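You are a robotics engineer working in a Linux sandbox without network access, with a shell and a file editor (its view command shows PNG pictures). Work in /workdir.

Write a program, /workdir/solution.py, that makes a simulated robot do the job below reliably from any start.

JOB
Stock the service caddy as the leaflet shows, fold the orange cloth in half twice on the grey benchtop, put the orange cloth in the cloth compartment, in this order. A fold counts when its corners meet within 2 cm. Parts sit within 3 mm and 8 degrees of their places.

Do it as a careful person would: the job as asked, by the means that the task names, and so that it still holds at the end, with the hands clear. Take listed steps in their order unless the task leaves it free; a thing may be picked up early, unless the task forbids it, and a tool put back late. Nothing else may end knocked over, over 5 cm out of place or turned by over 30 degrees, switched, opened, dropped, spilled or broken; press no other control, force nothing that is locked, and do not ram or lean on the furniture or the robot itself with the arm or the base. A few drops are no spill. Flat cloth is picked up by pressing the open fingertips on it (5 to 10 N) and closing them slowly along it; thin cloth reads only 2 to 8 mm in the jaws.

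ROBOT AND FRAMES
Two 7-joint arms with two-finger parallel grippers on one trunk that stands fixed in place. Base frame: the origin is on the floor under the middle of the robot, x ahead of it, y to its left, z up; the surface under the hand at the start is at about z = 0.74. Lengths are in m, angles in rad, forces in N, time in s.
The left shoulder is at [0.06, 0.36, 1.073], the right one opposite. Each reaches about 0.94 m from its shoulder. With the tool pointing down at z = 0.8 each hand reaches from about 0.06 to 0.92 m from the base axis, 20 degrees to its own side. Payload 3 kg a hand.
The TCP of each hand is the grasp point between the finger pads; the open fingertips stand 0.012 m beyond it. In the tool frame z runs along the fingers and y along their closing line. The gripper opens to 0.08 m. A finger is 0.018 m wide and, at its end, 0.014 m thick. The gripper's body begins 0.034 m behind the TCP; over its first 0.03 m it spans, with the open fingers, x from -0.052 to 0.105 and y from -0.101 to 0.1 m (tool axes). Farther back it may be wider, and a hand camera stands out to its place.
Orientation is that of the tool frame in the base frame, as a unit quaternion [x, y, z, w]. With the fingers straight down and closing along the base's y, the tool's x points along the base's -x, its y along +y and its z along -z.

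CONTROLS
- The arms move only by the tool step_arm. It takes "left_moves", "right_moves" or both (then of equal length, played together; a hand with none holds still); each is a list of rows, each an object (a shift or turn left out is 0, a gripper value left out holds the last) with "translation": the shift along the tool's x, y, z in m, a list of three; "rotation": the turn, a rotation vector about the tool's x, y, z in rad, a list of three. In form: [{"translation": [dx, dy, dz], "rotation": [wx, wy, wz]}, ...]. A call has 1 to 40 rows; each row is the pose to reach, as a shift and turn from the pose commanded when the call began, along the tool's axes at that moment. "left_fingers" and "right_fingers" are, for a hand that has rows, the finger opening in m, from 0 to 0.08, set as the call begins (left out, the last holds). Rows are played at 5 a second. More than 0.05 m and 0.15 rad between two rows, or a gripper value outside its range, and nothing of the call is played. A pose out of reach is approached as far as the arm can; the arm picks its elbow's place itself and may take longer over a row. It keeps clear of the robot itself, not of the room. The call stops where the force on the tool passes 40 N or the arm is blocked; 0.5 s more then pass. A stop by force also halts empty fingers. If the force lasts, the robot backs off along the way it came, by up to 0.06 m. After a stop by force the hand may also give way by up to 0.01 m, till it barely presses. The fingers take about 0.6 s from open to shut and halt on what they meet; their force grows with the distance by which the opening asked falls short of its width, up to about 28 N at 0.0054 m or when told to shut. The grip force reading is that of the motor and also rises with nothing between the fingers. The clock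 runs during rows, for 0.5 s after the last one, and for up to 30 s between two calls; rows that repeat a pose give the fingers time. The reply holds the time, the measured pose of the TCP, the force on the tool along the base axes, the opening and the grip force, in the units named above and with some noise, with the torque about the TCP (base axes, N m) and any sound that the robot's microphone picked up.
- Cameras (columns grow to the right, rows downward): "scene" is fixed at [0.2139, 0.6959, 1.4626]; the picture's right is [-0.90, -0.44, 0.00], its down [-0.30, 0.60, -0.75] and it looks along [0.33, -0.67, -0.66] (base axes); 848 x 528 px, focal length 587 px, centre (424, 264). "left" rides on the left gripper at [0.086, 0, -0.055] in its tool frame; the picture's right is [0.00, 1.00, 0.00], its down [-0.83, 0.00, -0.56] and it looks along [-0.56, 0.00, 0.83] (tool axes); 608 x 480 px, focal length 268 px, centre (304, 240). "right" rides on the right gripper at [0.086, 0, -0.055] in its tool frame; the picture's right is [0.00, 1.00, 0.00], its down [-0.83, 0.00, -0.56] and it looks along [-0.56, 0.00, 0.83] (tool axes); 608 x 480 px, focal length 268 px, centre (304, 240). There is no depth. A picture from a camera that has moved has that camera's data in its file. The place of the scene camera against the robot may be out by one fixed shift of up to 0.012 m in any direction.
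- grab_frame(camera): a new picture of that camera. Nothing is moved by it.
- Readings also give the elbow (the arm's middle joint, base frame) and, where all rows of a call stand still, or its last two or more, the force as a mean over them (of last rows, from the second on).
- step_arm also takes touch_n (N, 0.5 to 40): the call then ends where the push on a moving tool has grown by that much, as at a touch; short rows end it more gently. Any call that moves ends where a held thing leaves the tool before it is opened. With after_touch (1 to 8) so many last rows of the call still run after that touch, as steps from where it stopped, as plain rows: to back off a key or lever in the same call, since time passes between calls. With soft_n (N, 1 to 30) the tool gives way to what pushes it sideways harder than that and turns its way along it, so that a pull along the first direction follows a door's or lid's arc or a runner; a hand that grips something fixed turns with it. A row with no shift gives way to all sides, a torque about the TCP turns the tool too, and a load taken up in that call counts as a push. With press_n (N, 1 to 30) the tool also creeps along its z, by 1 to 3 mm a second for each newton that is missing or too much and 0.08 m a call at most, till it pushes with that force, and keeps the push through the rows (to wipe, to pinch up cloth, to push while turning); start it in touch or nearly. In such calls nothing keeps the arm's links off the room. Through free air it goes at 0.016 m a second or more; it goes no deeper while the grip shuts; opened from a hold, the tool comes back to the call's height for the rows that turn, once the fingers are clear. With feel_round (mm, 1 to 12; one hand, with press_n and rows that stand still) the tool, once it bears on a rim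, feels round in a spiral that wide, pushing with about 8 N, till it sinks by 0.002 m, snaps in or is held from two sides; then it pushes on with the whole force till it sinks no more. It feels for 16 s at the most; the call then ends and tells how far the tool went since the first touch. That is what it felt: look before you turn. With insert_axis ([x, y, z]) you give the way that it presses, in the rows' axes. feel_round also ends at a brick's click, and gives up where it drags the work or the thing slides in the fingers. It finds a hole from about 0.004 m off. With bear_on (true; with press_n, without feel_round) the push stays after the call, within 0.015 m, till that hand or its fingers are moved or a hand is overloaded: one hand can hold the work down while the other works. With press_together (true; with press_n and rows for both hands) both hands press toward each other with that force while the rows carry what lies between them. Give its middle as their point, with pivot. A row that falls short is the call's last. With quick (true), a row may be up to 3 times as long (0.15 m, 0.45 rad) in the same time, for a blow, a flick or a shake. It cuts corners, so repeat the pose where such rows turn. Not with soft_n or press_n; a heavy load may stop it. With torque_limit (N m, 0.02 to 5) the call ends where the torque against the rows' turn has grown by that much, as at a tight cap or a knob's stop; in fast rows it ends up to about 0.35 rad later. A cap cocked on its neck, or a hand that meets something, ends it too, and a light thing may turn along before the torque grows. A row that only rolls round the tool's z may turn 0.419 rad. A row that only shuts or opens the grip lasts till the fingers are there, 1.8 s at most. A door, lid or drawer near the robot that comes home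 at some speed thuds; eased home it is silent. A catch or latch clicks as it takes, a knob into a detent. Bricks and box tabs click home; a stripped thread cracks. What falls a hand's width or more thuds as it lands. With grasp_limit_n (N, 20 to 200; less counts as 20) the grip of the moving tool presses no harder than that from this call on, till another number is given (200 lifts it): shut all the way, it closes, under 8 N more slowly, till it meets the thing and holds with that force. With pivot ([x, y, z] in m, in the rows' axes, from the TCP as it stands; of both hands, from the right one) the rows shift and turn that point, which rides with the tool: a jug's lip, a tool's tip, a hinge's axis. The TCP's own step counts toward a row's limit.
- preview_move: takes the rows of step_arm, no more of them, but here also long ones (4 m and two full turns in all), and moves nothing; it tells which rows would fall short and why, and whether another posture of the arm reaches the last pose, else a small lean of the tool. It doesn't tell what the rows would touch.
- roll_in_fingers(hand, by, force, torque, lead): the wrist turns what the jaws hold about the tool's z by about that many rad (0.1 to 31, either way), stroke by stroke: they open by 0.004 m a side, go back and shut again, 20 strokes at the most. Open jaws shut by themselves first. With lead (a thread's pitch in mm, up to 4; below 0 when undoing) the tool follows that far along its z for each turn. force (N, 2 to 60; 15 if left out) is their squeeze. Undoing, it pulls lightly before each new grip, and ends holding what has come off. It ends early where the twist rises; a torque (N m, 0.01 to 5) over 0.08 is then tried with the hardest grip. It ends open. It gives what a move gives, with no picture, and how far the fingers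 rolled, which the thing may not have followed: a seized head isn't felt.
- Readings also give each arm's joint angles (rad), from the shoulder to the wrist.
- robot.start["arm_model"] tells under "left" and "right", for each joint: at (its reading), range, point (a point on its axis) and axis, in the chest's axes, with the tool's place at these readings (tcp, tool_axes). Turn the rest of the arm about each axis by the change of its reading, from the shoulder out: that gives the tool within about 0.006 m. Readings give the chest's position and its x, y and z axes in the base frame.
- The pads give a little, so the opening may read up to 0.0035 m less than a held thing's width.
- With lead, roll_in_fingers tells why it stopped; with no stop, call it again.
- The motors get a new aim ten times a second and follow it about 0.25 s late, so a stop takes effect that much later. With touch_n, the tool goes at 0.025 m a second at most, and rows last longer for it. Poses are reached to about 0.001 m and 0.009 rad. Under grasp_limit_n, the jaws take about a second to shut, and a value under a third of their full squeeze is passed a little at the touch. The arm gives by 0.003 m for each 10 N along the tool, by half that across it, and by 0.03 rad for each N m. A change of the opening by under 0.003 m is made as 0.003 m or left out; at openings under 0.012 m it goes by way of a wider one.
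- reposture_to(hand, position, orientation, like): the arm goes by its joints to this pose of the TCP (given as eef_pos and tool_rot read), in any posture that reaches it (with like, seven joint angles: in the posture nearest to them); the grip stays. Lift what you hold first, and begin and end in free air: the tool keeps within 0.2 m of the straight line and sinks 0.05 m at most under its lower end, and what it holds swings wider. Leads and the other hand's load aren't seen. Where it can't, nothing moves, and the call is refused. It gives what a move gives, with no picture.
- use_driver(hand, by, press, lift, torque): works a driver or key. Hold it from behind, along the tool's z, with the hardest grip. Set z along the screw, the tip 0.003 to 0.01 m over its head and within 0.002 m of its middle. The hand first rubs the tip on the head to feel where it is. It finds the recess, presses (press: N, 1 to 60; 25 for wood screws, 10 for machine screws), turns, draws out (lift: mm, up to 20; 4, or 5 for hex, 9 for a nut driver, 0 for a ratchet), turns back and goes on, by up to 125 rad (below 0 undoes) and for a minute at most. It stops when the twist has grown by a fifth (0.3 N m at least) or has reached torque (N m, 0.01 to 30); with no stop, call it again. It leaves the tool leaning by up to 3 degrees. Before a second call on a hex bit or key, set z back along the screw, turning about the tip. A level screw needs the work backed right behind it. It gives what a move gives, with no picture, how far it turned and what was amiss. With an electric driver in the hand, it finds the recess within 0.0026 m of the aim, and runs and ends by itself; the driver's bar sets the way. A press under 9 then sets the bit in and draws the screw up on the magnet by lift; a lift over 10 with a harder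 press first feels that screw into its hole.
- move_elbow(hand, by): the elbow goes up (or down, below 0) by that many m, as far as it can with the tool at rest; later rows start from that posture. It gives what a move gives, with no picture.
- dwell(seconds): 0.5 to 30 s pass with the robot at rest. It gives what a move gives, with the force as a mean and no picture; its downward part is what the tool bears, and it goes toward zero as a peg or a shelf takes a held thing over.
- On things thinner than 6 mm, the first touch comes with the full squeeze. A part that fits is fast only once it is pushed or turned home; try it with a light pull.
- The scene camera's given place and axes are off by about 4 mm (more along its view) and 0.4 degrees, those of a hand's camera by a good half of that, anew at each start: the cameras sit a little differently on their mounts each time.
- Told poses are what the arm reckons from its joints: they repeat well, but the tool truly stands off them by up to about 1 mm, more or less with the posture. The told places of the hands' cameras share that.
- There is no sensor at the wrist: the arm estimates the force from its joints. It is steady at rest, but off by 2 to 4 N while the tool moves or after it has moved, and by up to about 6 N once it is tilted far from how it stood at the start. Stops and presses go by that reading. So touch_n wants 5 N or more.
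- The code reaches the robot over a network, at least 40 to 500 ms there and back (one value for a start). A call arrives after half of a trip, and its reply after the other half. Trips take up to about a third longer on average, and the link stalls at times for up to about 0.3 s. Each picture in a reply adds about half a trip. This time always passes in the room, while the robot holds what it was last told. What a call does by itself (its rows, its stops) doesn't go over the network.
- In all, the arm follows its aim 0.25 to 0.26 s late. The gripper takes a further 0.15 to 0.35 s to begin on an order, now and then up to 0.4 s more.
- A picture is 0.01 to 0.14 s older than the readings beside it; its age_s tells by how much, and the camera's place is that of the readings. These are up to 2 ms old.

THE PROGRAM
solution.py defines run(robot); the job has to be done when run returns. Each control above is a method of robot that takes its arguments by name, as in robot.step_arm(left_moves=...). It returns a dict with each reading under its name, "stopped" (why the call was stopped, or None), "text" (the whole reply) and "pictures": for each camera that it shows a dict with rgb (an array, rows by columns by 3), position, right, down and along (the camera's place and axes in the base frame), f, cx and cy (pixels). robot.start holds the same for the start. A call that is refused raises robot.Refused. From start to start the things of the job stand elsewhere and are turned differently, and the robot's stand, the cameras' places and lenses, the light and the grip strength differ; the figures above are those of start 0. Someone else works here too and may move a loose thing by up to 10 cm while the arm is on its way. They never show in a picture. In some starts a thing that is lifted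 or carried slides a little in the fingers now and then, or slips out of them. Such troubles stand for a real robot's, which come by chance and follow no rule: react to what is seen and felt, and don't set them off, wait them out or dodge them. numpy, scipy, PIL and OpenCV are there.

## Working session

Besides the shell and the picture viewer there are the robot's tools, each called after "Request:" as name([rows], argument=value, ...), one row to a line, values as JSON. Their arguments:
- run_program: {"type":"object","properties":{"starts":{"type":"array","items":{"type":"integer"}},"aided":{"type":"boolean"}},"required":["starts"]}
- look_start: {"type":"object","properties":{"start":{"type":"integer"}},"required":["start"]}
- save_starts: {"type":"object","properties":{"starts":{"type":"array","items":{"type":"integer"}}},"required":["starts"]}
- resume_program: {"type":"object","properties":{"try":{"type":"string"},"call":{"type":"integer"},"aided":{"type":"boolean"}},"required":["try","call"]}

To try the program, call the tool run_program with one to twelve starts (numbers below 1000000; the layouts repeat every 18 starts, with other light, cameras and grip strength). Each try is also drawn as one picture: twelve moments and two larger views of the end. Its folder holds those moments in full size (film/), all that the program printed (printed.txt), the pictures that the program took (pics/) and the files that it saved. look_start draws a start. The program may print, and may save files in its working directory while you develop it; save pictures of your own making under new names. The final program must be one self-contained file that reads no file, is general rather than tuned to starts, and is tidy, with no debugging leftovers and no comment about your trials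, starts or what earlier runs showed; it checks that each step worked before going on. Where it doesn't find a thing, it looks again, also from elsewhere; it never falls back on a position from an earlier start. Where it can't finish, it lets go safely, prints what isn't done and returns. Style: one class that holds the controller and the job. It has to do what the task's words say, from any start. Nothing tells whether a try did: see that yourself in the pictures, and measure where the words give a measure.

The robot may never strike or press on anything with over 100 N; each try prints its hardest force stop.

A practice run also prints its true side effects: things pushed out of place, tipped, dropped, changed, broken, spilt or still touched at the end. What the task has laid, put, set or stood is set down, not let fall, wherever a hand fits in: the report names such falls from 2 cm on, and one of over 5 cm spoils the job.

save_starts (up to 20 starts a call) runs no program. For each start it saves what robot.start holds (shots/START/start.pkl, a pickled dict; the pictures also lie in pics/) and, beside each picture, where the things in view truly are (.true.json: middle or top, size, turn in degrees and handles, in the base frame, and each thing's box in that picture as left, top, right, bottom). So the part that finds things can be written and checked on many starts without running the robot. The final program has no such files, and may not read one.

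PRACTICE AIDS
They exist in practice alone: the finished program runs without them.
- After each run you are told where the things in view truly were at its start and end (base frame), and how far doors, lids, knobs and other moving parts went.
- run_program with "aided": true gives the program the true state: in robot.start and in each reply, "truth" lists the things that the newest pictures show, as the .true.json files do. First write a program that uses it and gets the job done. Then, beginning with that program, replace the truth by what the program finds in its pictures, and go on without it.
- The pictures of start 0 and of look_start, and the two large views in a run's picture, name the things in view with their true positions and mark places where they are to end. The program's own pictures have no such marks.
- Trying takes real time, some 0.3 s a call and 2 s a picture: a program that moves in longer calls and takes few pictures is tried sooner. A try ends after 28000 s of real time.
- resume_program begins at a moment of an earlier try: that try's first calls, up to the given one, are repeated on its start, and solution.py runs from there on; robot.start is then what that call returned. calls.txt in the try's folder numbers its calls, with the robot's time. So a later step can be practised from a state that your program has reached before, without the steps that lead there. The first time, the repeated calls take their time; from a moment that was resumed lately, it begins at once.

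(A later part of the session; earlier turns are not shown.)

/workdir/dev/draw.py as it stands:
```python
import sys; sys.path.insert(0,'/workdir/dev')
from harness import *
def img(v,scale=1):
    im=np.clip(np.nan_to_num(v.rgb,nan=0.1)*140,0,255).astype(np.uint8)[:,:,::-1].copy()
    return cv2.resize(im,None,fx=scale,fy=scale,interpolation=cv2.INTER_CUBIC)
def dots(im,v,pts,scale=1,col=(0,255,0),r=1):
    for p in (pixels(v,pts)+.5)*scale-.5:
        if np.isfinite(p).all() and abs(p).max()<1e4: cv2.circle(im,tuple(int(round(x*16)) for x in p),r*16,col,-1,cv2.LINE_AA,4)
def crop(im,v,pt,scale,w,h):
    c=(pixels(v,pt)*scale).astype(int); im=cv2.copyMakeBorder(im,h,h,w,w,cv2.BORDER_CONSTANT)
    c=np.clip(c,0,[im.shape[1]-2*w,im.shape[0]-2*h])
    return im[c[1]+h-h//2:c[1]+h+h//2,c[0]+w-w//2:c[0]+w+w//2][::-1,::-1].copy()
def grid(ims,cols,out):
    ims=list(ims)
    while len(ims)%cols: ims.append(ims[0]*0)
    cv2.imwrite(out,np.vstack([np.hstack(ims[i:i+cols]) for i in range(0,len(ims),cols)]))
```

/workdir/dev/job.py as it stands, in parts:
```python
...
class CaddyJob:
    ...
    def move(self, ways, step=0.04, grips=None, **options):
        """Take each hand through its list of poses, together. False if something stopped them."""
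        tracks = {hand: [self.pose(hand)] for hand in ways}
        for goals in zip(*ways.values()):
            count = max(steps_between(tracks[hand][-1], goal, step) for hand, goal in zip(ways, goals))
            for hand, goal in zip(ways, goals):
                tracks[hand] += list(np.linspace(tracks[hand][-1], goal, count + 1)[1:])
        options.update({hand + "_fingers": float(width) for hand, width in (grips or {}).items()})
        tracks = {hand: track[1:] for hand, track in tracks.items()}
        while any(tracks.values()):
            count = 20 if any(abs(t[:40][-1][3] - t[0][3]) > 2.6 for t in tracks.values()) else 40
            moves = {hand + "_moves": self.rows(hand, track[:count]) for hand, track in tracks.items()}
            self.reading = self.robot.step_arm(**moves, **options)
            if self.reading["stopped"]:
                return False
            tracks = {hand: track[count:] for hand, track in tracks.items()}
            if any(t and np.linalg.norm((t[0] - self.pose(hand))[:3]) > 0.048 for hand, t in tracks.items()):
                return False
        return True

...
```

Request:
run_program(starts=[9,13,14,15,17,7,6,2], aided=true)

```text
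start 9: the program ran to its end; ended at 844 s after 318 calls; force stops 1, the hardest at 40 N; side effects: none; picture: runs/013_start9/film.png
truly, at the start (base frame, m): white cleaner bottle middle [0.611, 0.02, 0.776], turned -142.0 degrees; black battery pack middle [0.64, 0.178, 0.769], turned 154.0 degrees; green screw tube middle [0.432, -0.033, 0.769], turned 119.0 degrees; brown oil bottle middle [0.414, 0.152, 0.77], turned -61.0 degrees; yellow grease pot middle [0.458, 0.078, 0.76], turned 15.0 degrees; purple fuse box middle [0.526, 0.234, 0.76], turned 18.0 degrees; blue servo tester middle [0.529, 0.036, 0.767], turned -172.0 degrees; red horn box middle [0.87, 0.243, 0.761], turned 116.0 degrees; orange cloth middle [0.471, -0.148, 0.756], its own corners [[0.539, -0.084, 0.741], [0.495, -0.191, 0.741], [0.434, -0.198, 0.774], [0.505, -0.084, 0.743]], 23% lying open; grey benchtop top [0.642, -0.125, 0.74], turned -90.0 degrees; cloth compartment top [0.496, -0.403, 0.744], turned -90.0 degrees; service caddy middle [0.555, -0.403, 0.752], turned -90.0 degrees; service caddy leaflet middle [0.836, -0.016, 0.873], turned -90.0 degrees
truly, at the end (base frame, m): white cleaner bottle middle [0.701, -0.209, 0.754], turned -92.0 degrees; black battery pack middle [0.683, -0.379, 0.773], turned -90.0 degrees; green screw tube middle [0.682, -0.426, 0.773], turned 154.0 degrees; brown oil bottle middle [0.683, -0.473, 0.774], turned -4.0 degrees; yellow grease pot middle [0.621, -0.331, 0.764], turned 76.0 degrees; purple fuse box middle [0.62, -0.378, 0.764], turned 90.0 degrees; blue servo tester middle [0.621, -0.426, 0.771], turned -90.0 degrees; red horn box middle [0.87, 0.243, 0.761], turned 116.0 degrees; orange cloth middle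 [0.581, 0.001, 0.744], its own corners [[0.631, -0.133, 0.755], [0.443, -0.129, 0.741], [0.469, 0.16, 0.743], [0.641, 0.138, 0.744]], 73% lying open; grey benchtop top [0.642, -0.125, 0.74], turned -90.0 degrees; cloth compartment top [0.495, -0.403, 0.744], turned -90.0 degrees; service caddy leaflet middle [0.837, -0.016, 0.873], turned -90.0 degrees; service caddy middle [0.555, -0.402, 0.752], turned -90.0 degrees
the white cleaner bottle could not be stocked
the red horn box could not be stocked
EXC RuntimeError('the cloth could not be spread out')

start 13: the program ran to its end; ended at 1891 s after 685 calls; force stops 0; side effects: none; picture: runs/013_start13/film.png
truly, at the start (base frame, m): white cleaner bottle middle [0.524, 0.124, 0.776], turned 32.0 degrees; black battery pack middle [0.442, 0.254, 0.769], turned -33.0 degrees; green screw tube middle [0.736, 0.278, 0.769], turned -114.0 degrees; brown oil bottle middle [0.641, 0.257, 0.77], turned -160.0 degrees; yellow grease pot middle [0.655, 0.166, 0.76], turned -95.0 degrees; purple fuse box middle [0.478, 0.174, 0.76], turned -76.0 degrees; blue servo tester middle [0.686, 0.095, 0.767], turned -151.0 degrees; red horn box middle [0.459, 0.068, 0.761], turned 132.0 degrees; orange cloth middle [0.525, -0.131, 0.755], its own corners [[0.613, -0.072, 0.742], [0.577, -0.158, 0.741], [0.498, -0.189, 0.741], [0.435, -0.054, 0.741]], 32% lying open; grey benchtop top [0.693, -0.075, 0.74], turned -90.0 degrees; cloth compartment top [0.546, -0.353, 0.744], turned -90.0 degrees; service caddy middle [0.605, -0.353, 0.752], turned -90.0 degrees; service caddy leaflet middle [0.883, 0.003, 0.873], turned -89.0 degrees
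truly, at the end (base frame, m): white cleaner bottle middle [0.734, -0.284, 0.78], turned 95.0 degrees; black battery pack middle [0.525, 0.005, 0.748], turned -51.0 degrees; green screw tube middle [0.733, -0.378, 0.773], turned 167.0 degrees; brown oil bottle middle [0.719, -0.056, 0.753], turned -50.0 degrees; purple fuse box middle [0.672, -0.33, 0.764], turned -90.0 degrees; blue servo tester middle [0.671, -0.378, 0.771], turned -90.0 degrees; red horn box middle [0.671, -0.425, 0.765], turned -90.0 degrees; orange cloth middle [0.612, -0.064, 0.754], its own corners [[0.616, 0.109, 0.741], [0.664, 0.037, 0.741], [0.596, -0.11, 0.746], [0.575, -0.054, 0.741]], 39% lying open; grey benchtop top [0.693, -0.075, 0.74], turned -90.0 degrees; cloth compartment top [0.546, -0.354, 0.744], turned -90.0 degrees; service caddy middle [0.605, -0.354, 0.752], turned -90.0 degrees; service caddy leaflet middle [0.883, 0.003, 0.873], turned -89.0 degrees; teal t-shirt middle [0.605, -0.721, 0.779], its own corners (two of the hem, then the upper outer ends) [[0.601, -0.801, 0.746], [0.583, -0.726, 0.745], [0.704, -0.704, 0.745], [0.532, -0.782, 0.747]], the middle of its top edge [0.658, -0.629, 0.746], 17% lying open; white basket middle [0.615, -0.73, 0.78], turned 0.0 degrees
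the black battery pack could not be stocked
the brown oil bottle could not be stocked
the yellow grease pot could not be stocked
EXC RuntimeError('the cloth could not be spread out')

start 14: the program ran to its end; ended at 565 s after 263 calls; force stops 1, the hardest at 40 N; side effects: none; picture: runs/013_start14/film.png
truly, at the start (base frame, m): white cleaner bottle middle [0.476, 0.104, 0.776], turned -54.0 degrees; black battery pack middle [0.368, 0.134, 0.769], turned -161.0 degrees; green screw tube middle [0.488, 0.059, 0.769], turned -1.0 degrees; brown oil bottle middle [0.299, 0.126, 0.77], turned -2.0 degrees; yellow grease pot middle [0.381, -0.027, 0.76], turned -87.0 degrees; purple fuse box middle [0.32, -0.047, 0.76], turned 45.0 degrees; blue servo tester middle [0.569, 0.179, 0.767], turned 94.0 degrees; red horn box middle [0.561, 0.111, 0.761], turned -123.0 degrees; orange cloth middle [0.359, -0.193, 0.758], its own corners [[0.442, -0.164, 0.742], [0.387, -0.232, 0.741], [0.307, -0.224, 0.753], [0.371, -0.137, 0.741]], 21% lying open; grey benchtop top [0.543, -0.175, 0.74], turned -90.0 degrees; cloth compartment top [0.396, -0.453, 0.744], turned -90.0 degrees; service caddy middle [0.455, -0.453, 0.752], turned -90.0 degrees; service caddy leaflet middle [0.697, -0.092, 0.873], turned -88.0 degrees
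truly, at the end (base frame, m): white cleaner bottle middle [0.583, -0.382, 0.78], turned -37.0 degrees; black battery pack middle [0.584, -0.429, 0.773], turned -90.0 degrees; green screw tube middle [0.583, -0.477, 0.773], turned 63.0 degrees; brown oil bottle middle [0.583, -0.523, 0.774], turned 50.0 degrees; yellow grease pot middle [0.521, -0.382, 0.764], turned -66.0 degrees; purple fuse box middle [0.521, -0.429, 0.764], turned 90.0 degrees; blue servo tester middle [0.521, -0.476, 0.771], turned 90.0 degrees; red horn box middle [0.521, -0.523, 0.765], turned -90.0 degrees; orange cloth middle [0.437, -0.085, 0.75], its own corners [[0.416, 0.101, 0.745], [0.487, -0.053, 0.741], [0.423, -0.3, 0.746], [0.441, -0.035, 0.743]], 36% lying open; grey benchtop top [0.543, -0.175, 0.74], turned -90.0 degrees; cloth compartment top [0.396, -0.453, 0.744], turned -90.0 degrees; service caddy middle [0.455, -0.453, 0.752], turned -90.0 degrees; service caddy leaflet middle [0.697, -0.092, 0.873], turned -88.0 degrees
truly, parts that move: door lever turns from 0 (shut) to 40 (open) degrees: -0 at the start, -0 to -0 on the way, -0 at the end
EXC RuntimeError('the cloth could not be spread out')

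start 15: the program ran to its end; ended at 490 s after 227 calls; force stops 1, the hardest at 40 N; side effects: wiper on the floor; picture: runs/013_start15/film.png
truly, at the start (base frame, m): white cleaner bottle middle [0.314, 0.112, 0.776], turned 168.0 degrees; black battery pack middle [0.349, 0.032, 0.769], turned 47.0 degrees; green screw tube middle [0.527, 0.233, 0.769], turned -10.0 degrees; brown oil bottle middle [0.449, 0.154, 0.77], turned 178.0 degrees; yellow grease pot middle [0.59, 0.277, 0.76], turned -130.0 degrees; purple fuse box middle [0.684, 0.246, 0.76], turned -55.0 degrees; blue servo tester middle [0.475, 0.284, 0.767], turned -95.0 degrees; red horn box middle [0.519, 0.112, 0.761], turned -47.0 degrees; orange cloth middle [0.504, -0.031, 0.754], its own corners [[0.571, 0.043, 0.741], [0.53, -0.069, 0.741], [0.458, -0.056, 0.778], [0.56, 0.014, 0.742]], 24% lying open; grey benchtop top [0.543, -0.075, 0.74], turned -90.0 degrees; cloth compartment top [0.396, -0.353, 0.744], turned -90.0 degrees; service caddy middle [0.455, -0.353, 0.752], turned -90.0 degrees; service caddy leaflet middle [0.722, -0.013, 0.873], turned -91.0 degrees; door lever middle [0.872, 0.562, 1.021], turned to -0.0 degrees (shut 0.0, open 40.0)
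truly, at the end (base frame, m): white cleaner bottle middle [0.583, -0.285, 0.78], turned -140.0 degrees; black battery pack middle [0.582, -0.332, 0.773], turned 90.0 degrees; green screw tube middle [0.583, -0.379, 0.773], turned 49.0 degrees; brown oil bottle middle [0.582, -0.425, 0.774], turned -124.0 degrees; yellow grease pot middle [0.521, -0.284, 0.764], turned -139.0 degrees; purple fuse box middle [0.521, -0.332, 0.764], turned 90.0 degrees; blue servo tester middle [0.521, -0.378, 0.771], turned -91.0 degrees; red horn box middle [0.521, -0.426, 0.765], turned 90.0 degrees; orange cloth middle [0.205, 0.199, 0.023], its own corners [[0.311, 0.199, 0.001], [0.112, 0.15, 0.061], [0.149, 0.06, 0.054], [0.289, 0.165, 0.009]], 45% lying open; grey benchtop top [0.543, -0.075, 0.74], turned -90.0 degrees; cloth compartment top [0.395, -0.354, 0.744], turned -90.0 degrees; service caddy leaflet middle [0.722, -0.013, 0.873], turned -91.0 degrees; service caddy middle [0.455, -0.354, 0.752], turned -90.0 degrees
truly, parts that move: door lever turns from 0 (shut) to 40 (open) degrees: -0 at the start, -0 to -0 on the way, -0 at the end
EXC RuntimeError('the cloth could not be spread out')

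start 17: the program ran to its end; ended at 728 s after 300 calls; force stops 1, the hardest at 40 N; side effects: none; picture: runs/013_start17/film.png
truly, at the start (base frame, m): white cleaner bottle middle [0.703, 0.238, 0.776], turned -40.0 degrees; black battery pack middle [0.556, 0.091, 0.769], turned 62.0 degrees; green screw tube middle [0.508, 0.196, 0.769], turned 67.0 degrees; brown oil bottle middle [0.56, 0.314, 0.77], turned 122.0 degrees; yellow grease pot middle [0.766, 0.261, 0.76], turned -78.0 degrees; purple fuse box middle [0.531, 0.146, 0.76], turned -118.0 degrees; blue servo tester middle [0.714, 0.047, 0.767], turned -60.0 degrees; red horn box middle [0.694, 0.126, 0.761], turned 161.0 degrees; orange cloth middle [0.509, -0.018, 0.755], its own corners [[0.628, -0.036, 0.741], [0.552, -0.079, 0.741], [0.472, -0.027, 0.741], [0.493, 0.09, 0.749]], 31% lying open; grey benchtop top [0.693, -0.075, 0.74], turned -90.0 degrees; cloth compartment top [0.546, -0.353, 0.744], turned -90.0 degrees; service caddy middle [0.605, -0.353, 0.752], turned -90.0 degrees; service caddy leaflet middle [0.881, -0.025, 0.873], turned -90.0 degrees
truly, at the end (base frame, m): white cleaner bottle middle [0.734, -0.283, 0.78], turned 12.0 degrees; black battery pack middle [0.734, -0.33, 0.773], turned 90.0 degrees; green screw tube middle [0.734, -0.376, 0.773], turned 81.0 degrees; brown oil bottle middle [0.734, -0.424, 0.774], turned 171.0 degrees; yellow grease pot middle [0.671, -0.282, 0.764], turned -72.0 degrees; purple fuse box middle [0.672, -0.33, 0.764], turned -90.0 degrees; blue servo tester middle [0.672, -0.376, 0.771], turned 90.0 degrees; red horn box middle [0.672, -0.423, 0.765], turned -90.0 degrees; orange cloth middle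 [0.552, 0.042, 0.744], its own corners [[0.412, -0.094, 0.752], [0.423, 0.189, 0.749], [0.681, 0.181, 0.741], [0.676, -0.107, 0.741]], 86% lying open; grey benchtop top [0.693, -0.075, 0.74], turned -90.0 degrees; cloth compartment top [0.546, -0.353, 0.744], turned -90.0 degrees; service caddy middle [0.606, -0.353, 0.752], turned -90.0 degrees
truly, parts that move: door lever turns from 0 (shut) to 40 (open) degrees: -0 at the start, -0 to -0 on the way, -0 at the end
EXC RuntimeError('the cloth could not be spread out')

start 7: the program ran to its end; ended at 394 s after 225 calls; force stops 0; side effects: none; picture: runs/013_start7/film.png
truly, at the start (base frame, m): white cleaner bottle middle [0.544, 0.141, 0.776], turned 91.0 degrees; black battery pack middle [0.34, 0.174, 0.769], turned 34.0 degrees; green screw tube middle [0.463, 0.168, 0.769], turned 12.0 degrees; brown oil bottle middle [0.491, 0.241, 0.77], turned 160.0 degrees; yellow grease pot middle [0.566, 0.256, 0.76], turned 63.0 degrees; purple fuse box middle [0.63, 0.268, 0.76], turned 173.0 degrees; blue servo tester middle [0.597, 0.03, 0.767], turned 50.0 degrees; red horn box middle [0.483, 0.051, 0.761], turned 25.0 degrees; orange cloth middle [0.487, -0.084, 0.757], its own corners [[0.58, -0.037, 0.741], [0.505, -0.125, 0.741], [0.444, -0.105, 0.77], [0.529, 0.005, 0.741]], 23% lying open; grey benchtop top [0.592, -0.075, 0.74], turned -90.0 degrees; cloth compartment top [0.446, -0.353, 0.744], turned -90.0 degrees; service caddy middle [0.505, -0.353, 0.752], turned -90.0 degrees; service caddy leaflet middle [0.742, -0.017, 0.873], turned -89.0 degrees
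truly, at the end (base frame, m): white cleaner bottle middle [0.633, -0.282, 0.78], turned 154.0 degrees; black battery pack middle [0.633, -0.33, 0.773], turned 90.0 degrees; green screw tube middle [0.632, -0.377, 0.773], turned 71.0 degrees; brown oil bottle middle [0.633, -0.424, 0.774], turned -142.0 degrees; yellow grease pot middle [0.571, -0.282, 0.764], turned 62.0 degrees; purple fuse box middle [0.571, -0.329, 0.764], turned 90.0 degrees; blue servo tester middle [0.571, -0.376, 0.771], turned 90.0 degrees; red horn box middle [0.571, -0.423, 0.765], turned 89.0 degrees; orange cloth middle [0.35, 0.017, 0.742], its own corners [[0.303, 0.232, 0.741], [0.496, 0.019, 0.741], [0.336, -0.178, 0.741], [0.442, -0.01, 0.743]], 56% lying open; grey benchtop top [0.592, -0.075, 0.74], turned -90.0 degrees; cloth compartment top [0.446, -0.353, 0.744], turned -90.0 degrees; service caddy leaflet middle [0.742, -0.017, 0.873], turned -89.0 degrees; service caddy middle [0.505, -0.353, 0.752], turned -90.0 degrees
EXC RuntimeError('the cloth could not be spread out')

start 6: the program ran to its end; ended at 690 s after 283 calls; force stops 0; side effects: none; picture: runs/013_start6/film.png
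truly, at the start (base frame, m): white cleaner bottle middle [0.643, -0.035, 0.776], turned 77.0 degrees; black battery pack middle [0.466, 0.134, 0.769], turned 58.0 degrees; green screw tube middle [0.551, 0.044, 0.769], turned -47.0 degrees; brown oil bottle middle [0.506, 0.009, 0.77], turned -7.0 degrees; yellow grease pot middle [0.687, 0.175, 0.76], turned 49.0 degrees; purple fuse box middle [0.628, 0.077, 0.76], turned -109.0 degrees; blue servo tester middle [0.448, -0.029, 0.767], turned -96.0 degrees; red horn box middle [0.581, 0.217, 0.761], turned 116.0 degrees; orange cloth middle [0.523, -0.14, 0.76], its own corners [[0.621, -0.098, 0.746], [0.566, -0.176, 0.741], [0.461, -0.163, 0.748], [0.514, -0.081, 0.743]], 22% lying open; grey benchtop top [0.643, -0.125, 0.74], turned -90.0 degrees; cloth compartment top [0.496, -0.403, 0.744], turned -90.0 degrees; service caddy middle [0.555, -0.403, 0.752], turned -90.0 degrees; service caddy leaflet middle [0.828, -0.075, 0.873], turned -89.0 degrees; teal t-shirt middle [0.555, -0.771, 0.779], its own corners (two of the hem, then the upper outer ends) [[0.551, -0.851, 0.746], [0.533, -0.776, 0.745], [0.654, -0.754, 0.745], [0.482, -0.832, 0.747]], the middle of its top edge [0.608, -0.679, 0.746], 17% lying open; white basket middle [0.565, -0.78, 0.78], turned 0.0 degrees
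truly, at the end (base frame, m): white cleaner bottle middle [0.684, -0.333, 0.78], turned 149.0 degrees; black battery pack middle [0.684, -0.381, 0.773], turned 90.0 degrees; green screw tube middle [0.684, -0.428, 0.773], turned 19.0 degrees; brown oil bottle middle [0.684, -0.475, 0.774], turned 59.0 degrees; yellow grease pot middle [0.621, -0.333, 0.764], turned 55.0 degrees; purple fuse box middle [0.622, -0.381, 0.764], turned -90.0 degrees; blue servo tester middle [0.381, -0.574, 0.748], turned 180.0 degrees; red horn box middle [0.622, -0.475, 0.765], turned 90.0 degrees; orange cloth middle [0.553, 0.038, 0.749], its own corners [[0.538, 0.241, 0.757], [0.543, 0.022, 0.741], [0.606, -0.158, 0.741], [0.549, 0.068, 0.741]], 47% lying open; grey benchtop top [0.643, -0.125, 0.74], turned -90.0 degrees; cloth compartment top [0.496, -0.404, 0.744], turned -90.0 degrees; service caddy middle [0.556, -0.404, 0.752], turned -90.0 degrees; teal t-shirt middle [0.555, -0.771, 0.779], its own corners (two of the hem, then the upper outer ends) [[0.551, -0.851, 0.746], [0.533, -0.776, 0.745], [0.654, -0.754, 0.745], [0.482, -0.832, 0.747]], the middle of its top edge [0.608, -0.679, 0.746], 17% lying open; white basket middle [0.565, -0.78, 0.78], turned 0.0 degrees; service caddy leaflet middle [0.828, -0.075, 0.873], turned -89.0 degrees
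the blue servo tester could not be stocked
EXC RuntimeError('the cloth could not be spread out')

start 2: the program ran to its end; ended at 482 s after 239 calls; force stops 1, the hardest at 40 N; side effects: none; picture: runs/013_start2/film.png
truly, at the start (base frame, m): white cleaner bottle middle [0.696, 0.245, 0.776], turned 138.0 degrees; black battery pack middle [0.511, 0.242, 0.769], turned 169.0 degrees; green screw tube middle [0.355, 0.042, 0.769], turned -119.0 degrees; brown oil bottle middle [0.385, 0.148, 0.77], turned 63.0 degrees; yellow grease pot middle [0.623, 0.245, 0.76], turned 83.0 degrees; purple fuse box middle [0.318, 0.204, 0.76], turned 102.0 degrees; blue servo tester middle [0.418, 0.062, 0.767], turned 125.0 degrees; red horn box middle [0.446, 0.188, 0.761], turned 44.0 degrees; orange cloth middle [0.41, -0.131, 0.758], its own corners [[0.507, -0.075, 0.741], [0.454, -0.155, 0.741], [0.361, -0.137, 0.765], [0.436, -0.07, 0.761]], 23% lying open; grey benchtop top [0.543, -0.125, 0.74], turned -90.0 degrees; cloth compartment top [0.396, -0.403, 0.744], turned -90.0 degrees; service caddy middle [0.455, -0.403, 0.752], turned -90.0 degrees; service caddy leaflet middle [0.652, -0.067, 0.873], turned -91.0 degrees
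truly, at the end (base frame, m): white cleaner bottle middle [0.582, -0.501, 0.78], turned -167.0 degrees; black battery pack middle [0.565, -0.544, 0.773], turned -112.0 degrees; green screw tube middle [0.547, -0.588, 0.773], turned -83.0 degrees; brown oil bottle middle [0.53, -0.632, 0.774], turned 97.0 degrees; yellow grease pot middle [0.524, -0.478, 0.764], turned -6.0 degrees; purple fuse box middle [0.507, -0.521, 0.764], turned 68.0 degrees; blue servo tester middle [0.49, -0.565, 0.771], turned -112.0 degrees; red horn box middle [0.473, -0.609, 0.765], turned 68.0 degrees; orange cloth middle [0.39, 0.131, 0.749], its own corners [[0.41, -0.022, 0.741], [0.42, 0.22, 0.741], [0.278, 0.176, 0.741], [0.425, 0.23, 0.741]], 31% lying open; grey benchtop top [0.543, -0.125, 0.74], turned -90.0 degrees; cloth compartment top [0.381, -0.497, 0.744], turned -112.0 degrees; service caddy leaflet middle [0.566, -0.26, 0.873], turned -52.0 degrees
truly, parts that move: door lever turns from 0 (shut) to 40 (open) degrees: -0 at the start, -0 to -0 on the way, -0 at the end
EXC RuntimeError('the cloth could not be spread out')
```

```bash
cd /workdir; python dev/sum.py '013*'; python dev/cl.py 6 0.75 '013*'
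```

```text
013_start13 t=1891.0 lf0.78 |whi |bla SLIP51 noins51 scan51 insp61 aside slid68 insp74 nopick76 scan76 insp86 nopick88 scan88 insp98 nopick100 scan100 insp110 scan110 scan117 |gre aside sure148:4mm nopick148 scan148 insp161 aside slid170 sure177:9mm nopick177 scan177 insp187 aside slid196 sure203:20mm nopick203 scan203 insp213 aside slid222 sure229:11mm nopick229 scan229 insp242 aside SLIP249 scan249 |bro aside sure284:8mm nopick284 scan284 insp294 aside slid303 sure310:21mm sure312:7mm nopick312 scan312 insp322 sure325:10mm sure330:5mm aside slid335 insp341 sure345:11mm sure353:12mm sure357:3mm nopick357 scan357 insp367 aside slid377 sure384:17mm sure386:6mm nopick386 scan386 insp396 sure399:11mm sure405:10mm nopick408 scan408 insp419 sure422:12mm sure425:3mm sure428:10mm nopick431 |yel aside sure446:13mm nopick446 scan446 insp459 aside slid468 insp478 aside slid485 insp495 aside slid502 insp509 aside slid517 insp528 aside slid535 insp542 aside slid550 insp557 aside slid565 insp575 sure577:3mm aside slid582 |pur |blu |red raise RuntimeError("the cloth could not be spread out") RuntimeError: the cloth could not be spread out
013_start14 t=565.0 lf0.74 |whi |bla |gre |bro |yel nopick83 scan83 |pur |blu |red aside STOP221:passed its limit at 4 raise RuntimeError("the cloth could not be spread out") RuntimeError: the cloth could not be spread out
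013_start15 t=489.4 lf0.72 |whi |bla held52:13mm slid57 |gre |bro |yel aside |pur aside slid122 |blu |red STOP199:passed its limit at 4 raise RuntimeError("the cloth could not be spread out") RuntimeError: the cloth could not be spread out
013_start17 t=727.9 lf0.64 |whi aside |bla |gre |bro aside |yel aside |pur |blu |red aside STOP279:passed its limit at 4 raise RuntimeError("the cloth could not be spread out") RuntimeError: the cloth could not be spread out
013_start2 t=482.0 lf0.64 |whi aside |bla |gre |bro |yel aside |pur |blu |red SLIP180 STOP195:the arm was blocked ( STOP196:the arm was blocked ( STOP199:the arm was blocked ( STOP200:the arm was blocked ( STOP208:the arm was blocked ( STOP215:the arm was blocked ( STOP220:the arm was blocked ( STOP223:passed its limit at 4 STOP228:the arm was blocked ( STOP235:the arm was blocked ( STOP236:the arm was blocked ( raise RuntimeError("the cloth could not be spread out") RuntimeError: the cloth could not be spread out
013_start6 t=689.8 lf0.73 |whi |bla |gre |bro |yel aside |pur |blu noins124 scan124 scan131 |red aside raise RuntimeError("the cloth could not be spread out") RuntimeError: the cloth could not be spread out
013_start7 t=393.5 lf0.78 |whi |bla |gre |bro |yel aside |pur aside SLIP115 scan115 aside slid129 |blu |red raise RuntimeError("the cloth could not be spread out") RuntimeError: the cloth could not be spread out
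013_start9 t=843.9 lf0.87 |whi SLIP38 noins38 scan38 scan45 |bla aside |gre |bro |yel |pur |blu |red nopick149 scan149 nopick156 scan156 nopick162 scan162 nopick168 scan168 nopick174 scan174 nopick180 scan180 nopick186 scan186 nopick192 scan192 nopick198 scan198 nopick204 STOP262:passed its limit at 4 raise RuntimeError("the cloth could not be spread out") RuntimeError: the cloth could not be spread out
```

```bash
cd /workdir
python dev/cl.py 5 0.8 '013_start17' '013_start9' '013_start14' '013_start7'; for s in 17 9 14 7; do echo == $s; sed -n '/STOCKED/,$p' runs/013_start$s/log.txt | grep -E " (spread|draw_out|pinch_pose .*None|pinch .*False)|STOP pass" | awk '{print $1,$3,$(NF-0)}' | tr '\n' ';'; echo; done
```

```text
== 17
199 draw_out True;213 spread True;223 pinch False;223 spread False;235 draw_out True;248 draw_out True;260 draw_out True;272 draw_out True;279 . f;286 spread True;300 spread True;raise cloth out");RuntimeError: cloth out;
== 9
216 draw_out True;228 draw_out True;240 draw_out True;252 draw_out True;262 . f;266 spread True;280 spread True;290 pinch False;290 spread False;304 spread True;318 spread True;raise cloth out");RuntimeError: cloth out;
== 14
167 draw_out True;181 spread True;191 pinch False;191 spread False;199 pinch False;199 draw_out False;211 draw_out True;221 . f;225 spread True;239 spread True;251 draw_out True;263 draw_out True;raise cloth out");RuntimeError: cloth out;
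== 7
181 draw_out True;193 draw_out True;207 spread True;210 pinch_pose None;210 spread False;213 pinch_pose None;213 spread False;216 pinch_pose None;216 spread False;219 pinch_pose None;219 spread False;222 pinch_pose None;222 spread False;225 pinch_pose None;225 spread False;raise cloth out");RuntimeError: cloth out;
```

View /tmp/a.png

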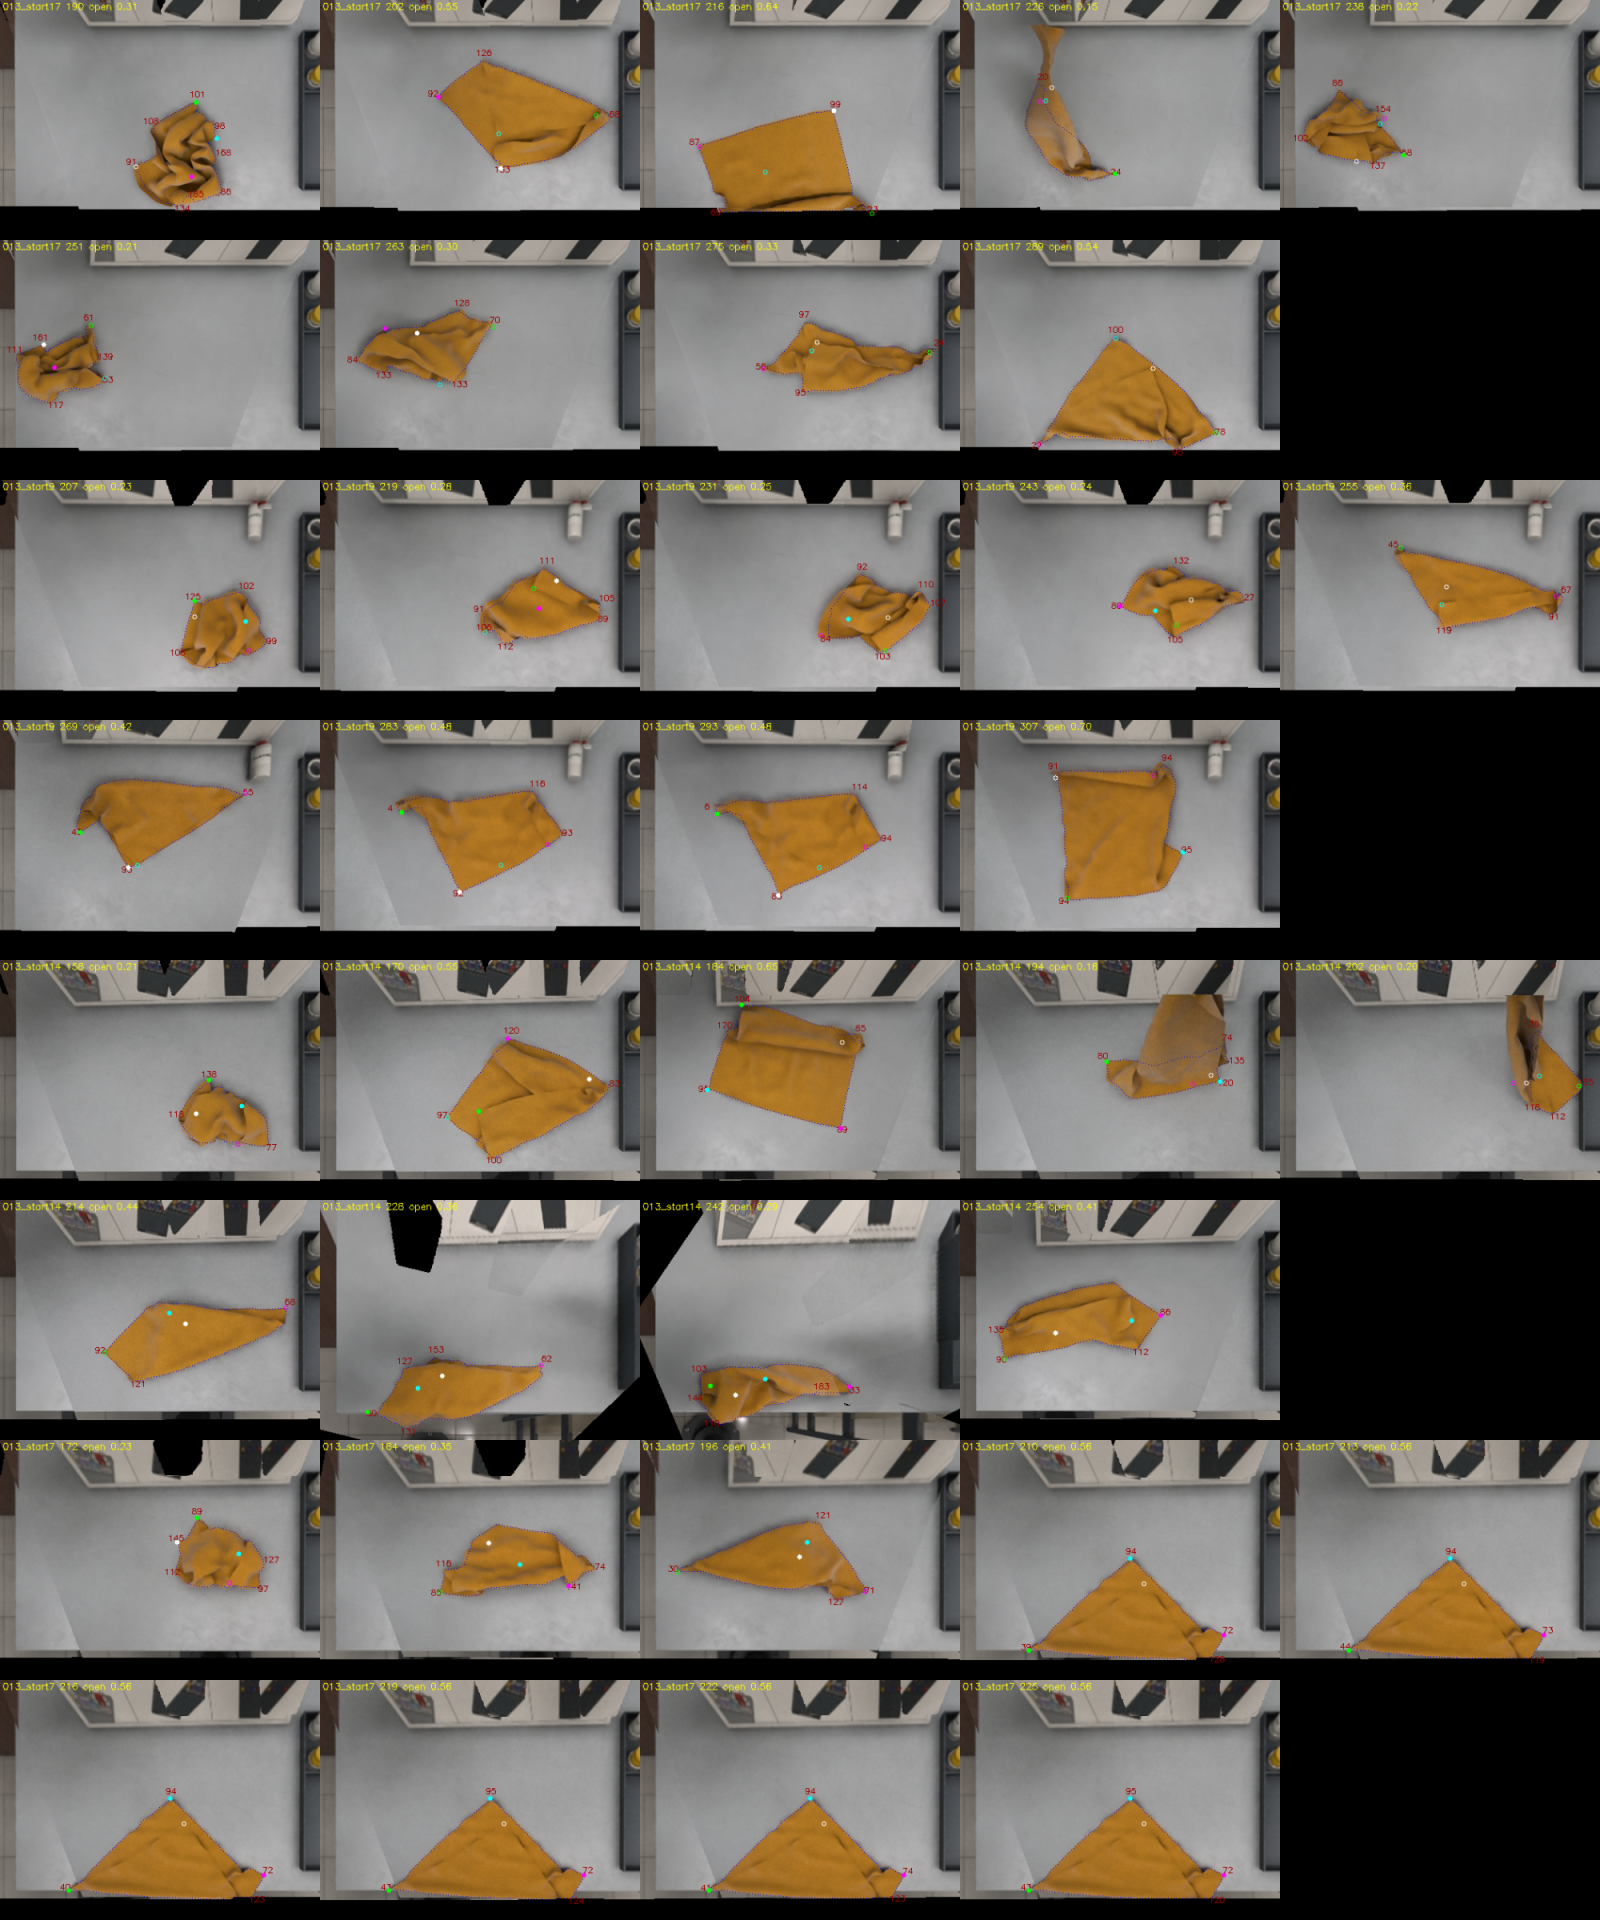

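```bash
cd /workdir; f(){ awk -v a=$2 -v b=$3 '$1>=a && $1<=b' runs/013_start$1/log.txt | grep -v "see_cloth" | sed 's/_fingers//g; s/  */ /g' | cut -c1-215; }; f 17 216 223; echo; f 17 275 282 | grep " \. "; echo; f 2 176 200 | grep -v pinch_pose; echo; f 15 192 204| grep -v pinch_pose
```

```text
 216 466.0 TRUE [[0.396, -0.112, 0.743], [0.481, 0.113, 0.743], [0.534, 0.25, 0.746], [0.609, -0.031, 0.741]] 0.64 0.768
 216 466.0 pinch_pose left [0.5293, 0.2397] -2.0347 -> [0.5293, 0.2397, 0.7522, 1.1069, 0.0, 0.0] 
 216 466.0 pinch_pose right [0.5979, -0.0227] 2.5458 -> [0.5979, -0.0227, 0.7522, -0.5958, 0.0, 0.0] 
 217 471.2 . 13r l[0.5294, 0.2395, 0.7762] w0.04 F[-1.6, 1.1, -0.7] r[0.5993, -0.0238, 0.7774] w0.04 F[-0.5, 1.8, 0.6] {'left': 0.04, 'right': 0.04} 
 218 472.8 . 4r l[0.5286, 0.2393, 0.7578] w0.04 F[-2.0, 0.6, 2.1] {'touch_n': 8} 
 219 475.0 . 6r l[0.5295, 0.2395, 0.7534] w0.04 F[-2.9, 1.3, 2.7] {'touch_n': 6} STOP changed by as much as was asked; the command 
 220 482.2 . 7r l[0.53, 0.2395, 0.7531] w0.0022 F[-4.0, 2.1, 8.3] {'press_n': 7, 'left': 0.0} 
 221 484.1 . 5r r[0.5983, -0.0226, 0.757] w0.04 F[-0.6, 0.8, 1.8] {'touch_n': 8} 
 222 486.3 . 5r r[0.5979, -0.0227, 0.7541] w0.04 F[-0.3, 1.4, 2.5] {'touch_n': 6} STOP changed by as much as was asked; the command 
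 223 489.3 . 7r r[0.5984, -0.0225, 0.7539] w0.0 F[-1.6, 0.8, 7.9] {'press_n': 7, 'right': 0.0} 
 223 489.3 pinch {left:[0.5293, 0.2397, 0.7522, 1.1069, 0.0, 0.0], right:[0.5979, -0.0227, 0.7522, -0.5958, 0.0, 0.0]} -> False 
 223 489.3 take_both (([0.6078, -0.0294], [-0.8277, 0.5612]), ([0.5346, 0.2504], [-0.4475, -0.8943])) -> None 
 223 489.3 spread (([0.6078, -0.0294], [-0.8277, 0.5612]), ([0.5346, 0.2504], [-0.4475, -0.8943])) 0.2800 -> False 

 276 656.7 . 16r l[0.5754, 0.0965, 0.7783] w0.0403 F[-3.0, 0.9, 1.2] r[0.5746, -0.1713, 0.7764] w0.04 F[0.3, 1.5, -0.8] {'left': 0.04, 'right': 0.04} 
 277 658.5 . 5r l[0.576, 0.0971, 0.7572] w0.0403 F[-0.7, 0.2, 1.2] {'touch_n': 8} 
 278 660.5 . 6r l[0.5754, 0.0976, 0.7522] w0.0403 F[-0.9, 1.1, 3.2] {'touch_n': 6} 
 279 661.9 . 7r l[0.5758, 0.0972, 0.7522] w0.0022 F[-1.1, 1.6, 0.0] {'press_n': 7, 'left': 0.0} STOP passed its limit at 40 N (the readings are f 
 280 663.6 . 4r r[0.5734, -0.172, 0.7573] w0.04 F[-0.5, 0.3, 0.6] {'touch_n': 8} 
 281 665.7 . 6r r[0.5739, -0.1718, 0.7554] w0.04 F[-0.4, 0.7, 1.5] {'touch_n': 6} STOP changed by as much as was asked; the command 
 282 672.7 . 7r r[0.5739, -0.1712, 0.7551] w0.0041 F[-0.5, 1.4, 7.2] {'press_n': 7, 'right': 0.0} 

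 176 360.1 . 6r l[0.4262, 0.0124, 0.7538] w0.04 F[-0.2, 0.2, 1.4] {'touch_n': 6} STOP changed by as much as was asked; the command 
 177 367.0 . 7r l[0.4264, 0.0121, 0.7536] w0.0035 F[-0.5, -0.4, 7.3] {'press_n': 7, 'left': 0.0} 
 178 368.2 . 5r r[0.364, -0.3067, 0.7765] w0.0405 F[0.1, -1.1, 1.9] {'touch_n': 8} STOP changed by as much as was asked; the command 
 179 371.2 . 7r r[0.3641, -0.3067, 0.7765] w0.0015 F[-1.5, -1.0, 10.2] {'press_n': 7, 'right': 0.0} 
 179 371.2 pinch {left:[0.4254, 0.0123, 0.7525, -0.9994, 0.0, 0.0], right:[0.3634, -0.3069, 0.7525, 1.578, 0.0, 0.0]} -> True 
 179 371.2 take_both (([0.419, 0.0224], [0.5408, -0.8412]), ([0.3635, -0.3189], [-0.0072, 1.0])) -> {left:[0.4254, 0.0123, 0.7525, -0.9994, 0.0, 0.0], right:[0.3634, -0.3069, 0.7525, 1.578, 0.0, 0.0]} 
 180 373.4 . 20r l[0.4661, 0.0558, 0.9226] w0.0032 F[0.8, -0.9, 0.0] r[0.4211, -0.2651, 0.9278] w0.0 F[0.6, 0.5, 0.5] STOP the held thing left the tool; the commanded 
 181 382.1 . 32r l[0.2699, 0.1566, 0.7637] w0.003 F[-0.3, -0.7, 0.1] r[0.2739, -0.1684, 0.7667] w0.0 F[0.2, -0.6, -0.9] 
 182 384.3 . 4r l[0.269, 0.1569, 0.7635] w0.03 F[-0.1, -0.4, -0.1] r[0.2741, -0.1686, 0.7668] w0.03 F[0.2, -0.6, -0.8] {'left': 0.03, 'right': 0.03} 
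 183 386.2 . 3r l[0.2695, 0.156, 0.8047] w0.03 F[-0.4, -0.9, 0.0] r[0.2738, -0.169, 0.8265] w0.03 F[0.4, -0.1, 0.1] 
 183 386.2 release (left, right) -> None 
 183 386.2 lay {left:[0.5539, 0.1564], right:[0.5539, -0.1687]} {left:-0.3000, right:0.3000} [-1, 0] 0.2400 0.0626 -> None 
 183 386.2 spread (([0.419, 0.0224], [0.5408, -0.8412]), ([0.3635, -0.3189], [-0.0072, 1.0])) 0.2400 -> True 
 184 387.8 . 14r l[0.27, 0.1567, 0.8408] w0.03 F[-1.0, 1.2, -1.1] r[0.2742, -0.1688, 0.8283] w0.03 F[1.6, 0.0, 0.4] 
 186 387.8 TRUE [[0.511, -0.022, 0.741], [0.419, 0.222, 0.741], [0.278, 0.175, 0.741], [0.422, 0.233, 0.741]] 0.32 0.775
 187 391.2 . 14r l[0.4863, 0.2432, 0.8324] w0.04 F[0.3, 0.3, 0.9] r[0.3065, -0.0222, 0.8258] w0.04 F[0.0, 0.4, 0.2] {'left': 0.04, 'right': 0.04} 
 188 400.7 . 40r l[0.6597, 0.3156, 0.7715] w0.04 F[-0.6, -0.7, 1.8] {'touch_n': 8} 
 189 403.5 . 10r l[0.7026, 0.3317, 0.7579] w0.04 F[-0.6, 0.0, -0.4] {'touch_n': 8} 
 190 405.4 . 6r l[0.7034, 0.3328, 0.7509] w0.04 F[0.8, -0.2, 0.5] {'touch_n': 6} 
 191 407.9 . 7r l[0.7043, 0.3323, 0.7372] w0.0 F[0.5, -0.2, -0.3] {'press_n': 7, 'left': 0.0} 
 192 410.4 . 36r r[0.3107, 0.0005, 0.8167] w0.04 F[0.3, -0.9, -0.6] {'touch_n': 8} 
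 193 412.3 . 40r r[0.312, 0.0044, 0.8149] w0.04 F[1.1, 0.3, -0.2] {'touch_n': 6} 
 194 413.3 . 40r r[0.3119, 0.0044, 0.8148] w0.04 F[1.1, 0.3, -0.2] {'touch_n': 6} 
 195 415.0 . 7r r[0.3122, 0.0018, 0.8132] w0.0 F[1.0, 0.5, 0.4] {'press_n': 7, 'right': 0.0} STOP the arm was blocked (forearm on the robot's 
 195 415.0 pinch {left:[0.7033, 0.3322, 0.7525, 0.6072, 0.0, 0.0], right:[0.3413, 0.1379, 0.7525, 1.1804, 0.0, 0.0]} -> False 
 195 415.0 take_both (([0.3367, 0.1268], [0.3806, 0.9247]), ([0.7131, 0.339], [-0.8212, -0.5706])) -> None 
 195 415.0 spread (([0.3367, 0.1268], [0.3806, 0.9247]), ([0.7131, 0.339], [-0.8212, -0.5706])) 0.2400 -> False 
 196 416.0 . 17r l[0.7044, 0.3327, 0.7399] w0.0 F[-1.0, -1.1, 2.5] r[0.3121, 0.0017, 0.8179] w0.0 F[-0.4, -0.3, 0.8] STOP the arm was blocked (forearm on the robot's 
 198 416.0 TRUE [[0.511, -0.022, 0.741], [0.419, 0.222, 0.741], [0.278, 0.175, 0.741], [0.422, 0.233, 0.741]] 0.32 0.775
 199 418.7 . 30r r[0.3123, 0.0018, 0.8283] w0.0 F[-0.5, 0.2, -0.1] STOP the arm was blocked (arm near the robot's bo 
 199 418.7 draw_out [0.3361, 0.327] [-0.0161, -0.9999] -> False 
 200 420.1 . 17r l[0.7042, 0.3322, 0.8126] w0.0 F[-0.2, -0.5, 2.3] r[0.3116, 0.0014, 0.8755] w0.0 F[-0.3, -0.4, 1.1] STOP the arm was blocked (arm near the robot's bo 

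 192 416.5 TRUE [[0.496, -0.032, 0.749], [0.348, 0.145, 0.743], [0.462, 0.072, 0.756], [0.431, -0.177, 0.76]] 0.41 0.774
 193 422.1 . 18r l[0.4257, 0.0966, 0.7777] w0.0403 F[-0.9, -0.2, 1.5] r[0.4384, -0.1954, 0.7773] w0.04 F[-1.1, -1.6, 1.5] {'left': 0.04, 'right': 0.04} 
 194 424.1 . 5r l[0.4258, 0.0962, 0.7581] w0.0403 F[-0.9, -0.4, 0.7] {'touch_n': 8} 
 195 426.3 . 6r l[0.4265, 0.0969, 0.7544] w0.0403 F[-0.3, 0.2, 2.0] {'touch_n': 6} STOP changed by as much as was asked; the command 
 196 433.4 . 7r l[0.4267, 0.0964, 0.7542] w0.0019 F[-1.4, 0.2, 8.2] {'press_n': 7, 'left': 0.0} 
 197 435.3 . 5r r[0.4373, -0.195, 0.7571] w0.04 F[-0.2, -0.9, 2.1] {'touch_n': 8} 
 198 437.2 . 5r r[0.4377, -0.1943, 0.7525] w0.04 F[0.0, -1.1, 4.6] {'touch_n': 6} 
 199 438.5 . 7r r[0.4373, -0.1937, 0.7543] w0.0208 F[-0.3, 0.9, 1.6] {'press_n': 7, 'right': 0.0} STOP passed its limit at 40 N (the readings are f 
 199 438.5 pinch {left:[0.4259, 0.0969, 0.7523, 1.0227, 0.0, 0.0], right:[0.4376, -0.1945, 0.7523, 1.7929, 0.0, 0.0]} -> True 
 199 438.5 take_both (([0.4321, 0.1072], [-0.5211, -0.8535]), ([0.4402, -0.2062], [-0.2203, 0.9754])) -> {left:[0.4259, 0.0969, 0.7523, 1.0227, 0.0, 0.0], right:[0.4376, -0.1945, 0.7523, 1.7929, 0.0, 0.0]} 
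 200 443.4 . 20r l[0.2328, 0.1906, 0.9967] w0.0019 F[-0.8, 0.5, 0.1] r[0.2333, -0.1002, 0.9956] w0.0211 F[-2.2, -0.9, -0.8] 
 201 445.6 . 29r l[0.2355, 0.1894, 0.994] w0.0019 F[-0.6, 0.1, 1.0] r[0.2375, -0.1006, 0.9884] w0.0211 F[-0.8, -1.7, 0.5] 
 202 447.7 . 4r l[0.2356, 0.1894, 0.994] w0.0301 F[-1.0, 0.0, 1.9] r[0.2375, -0.1006, 0.9883] w0.0301 F[-0.6, -2.0, 0.3] {'left': 0.03, 'right': 0.03} 
 203 449.3 . 4r l[0.2361, 0.1896, 1.0545] w0.0301 F[-0.9, 0.1, 0.4] r[0.2374, -0.1012, 1.0482] w0.0301 F[0.9, -0.5, 0.7] 
 203 449.3 release (left, right) -> None 
 203 449.3 lay {left:[0.2326, 0.191], right:[0.2326, -0.1006]} {left:-0.3000, right:0.3000} [1, 0] 0.2400 0.0550 -> None 
 203 449.3 spread (([0.4321, 0.1072], [-0.5211, -0.8535]), ([0.4402, -0.2062], [-0.2203, 0.9754])) 0.2400 -> True 
 204 452.3 . 7r l[0.4616, 0.2047, 1.0215] w0.0301 F[-0.3, -0.1, 1.2] r[0.4622, -0.1137, 1.0244] w0.0301 F[-0.2, -1.1, 0.1] 
```

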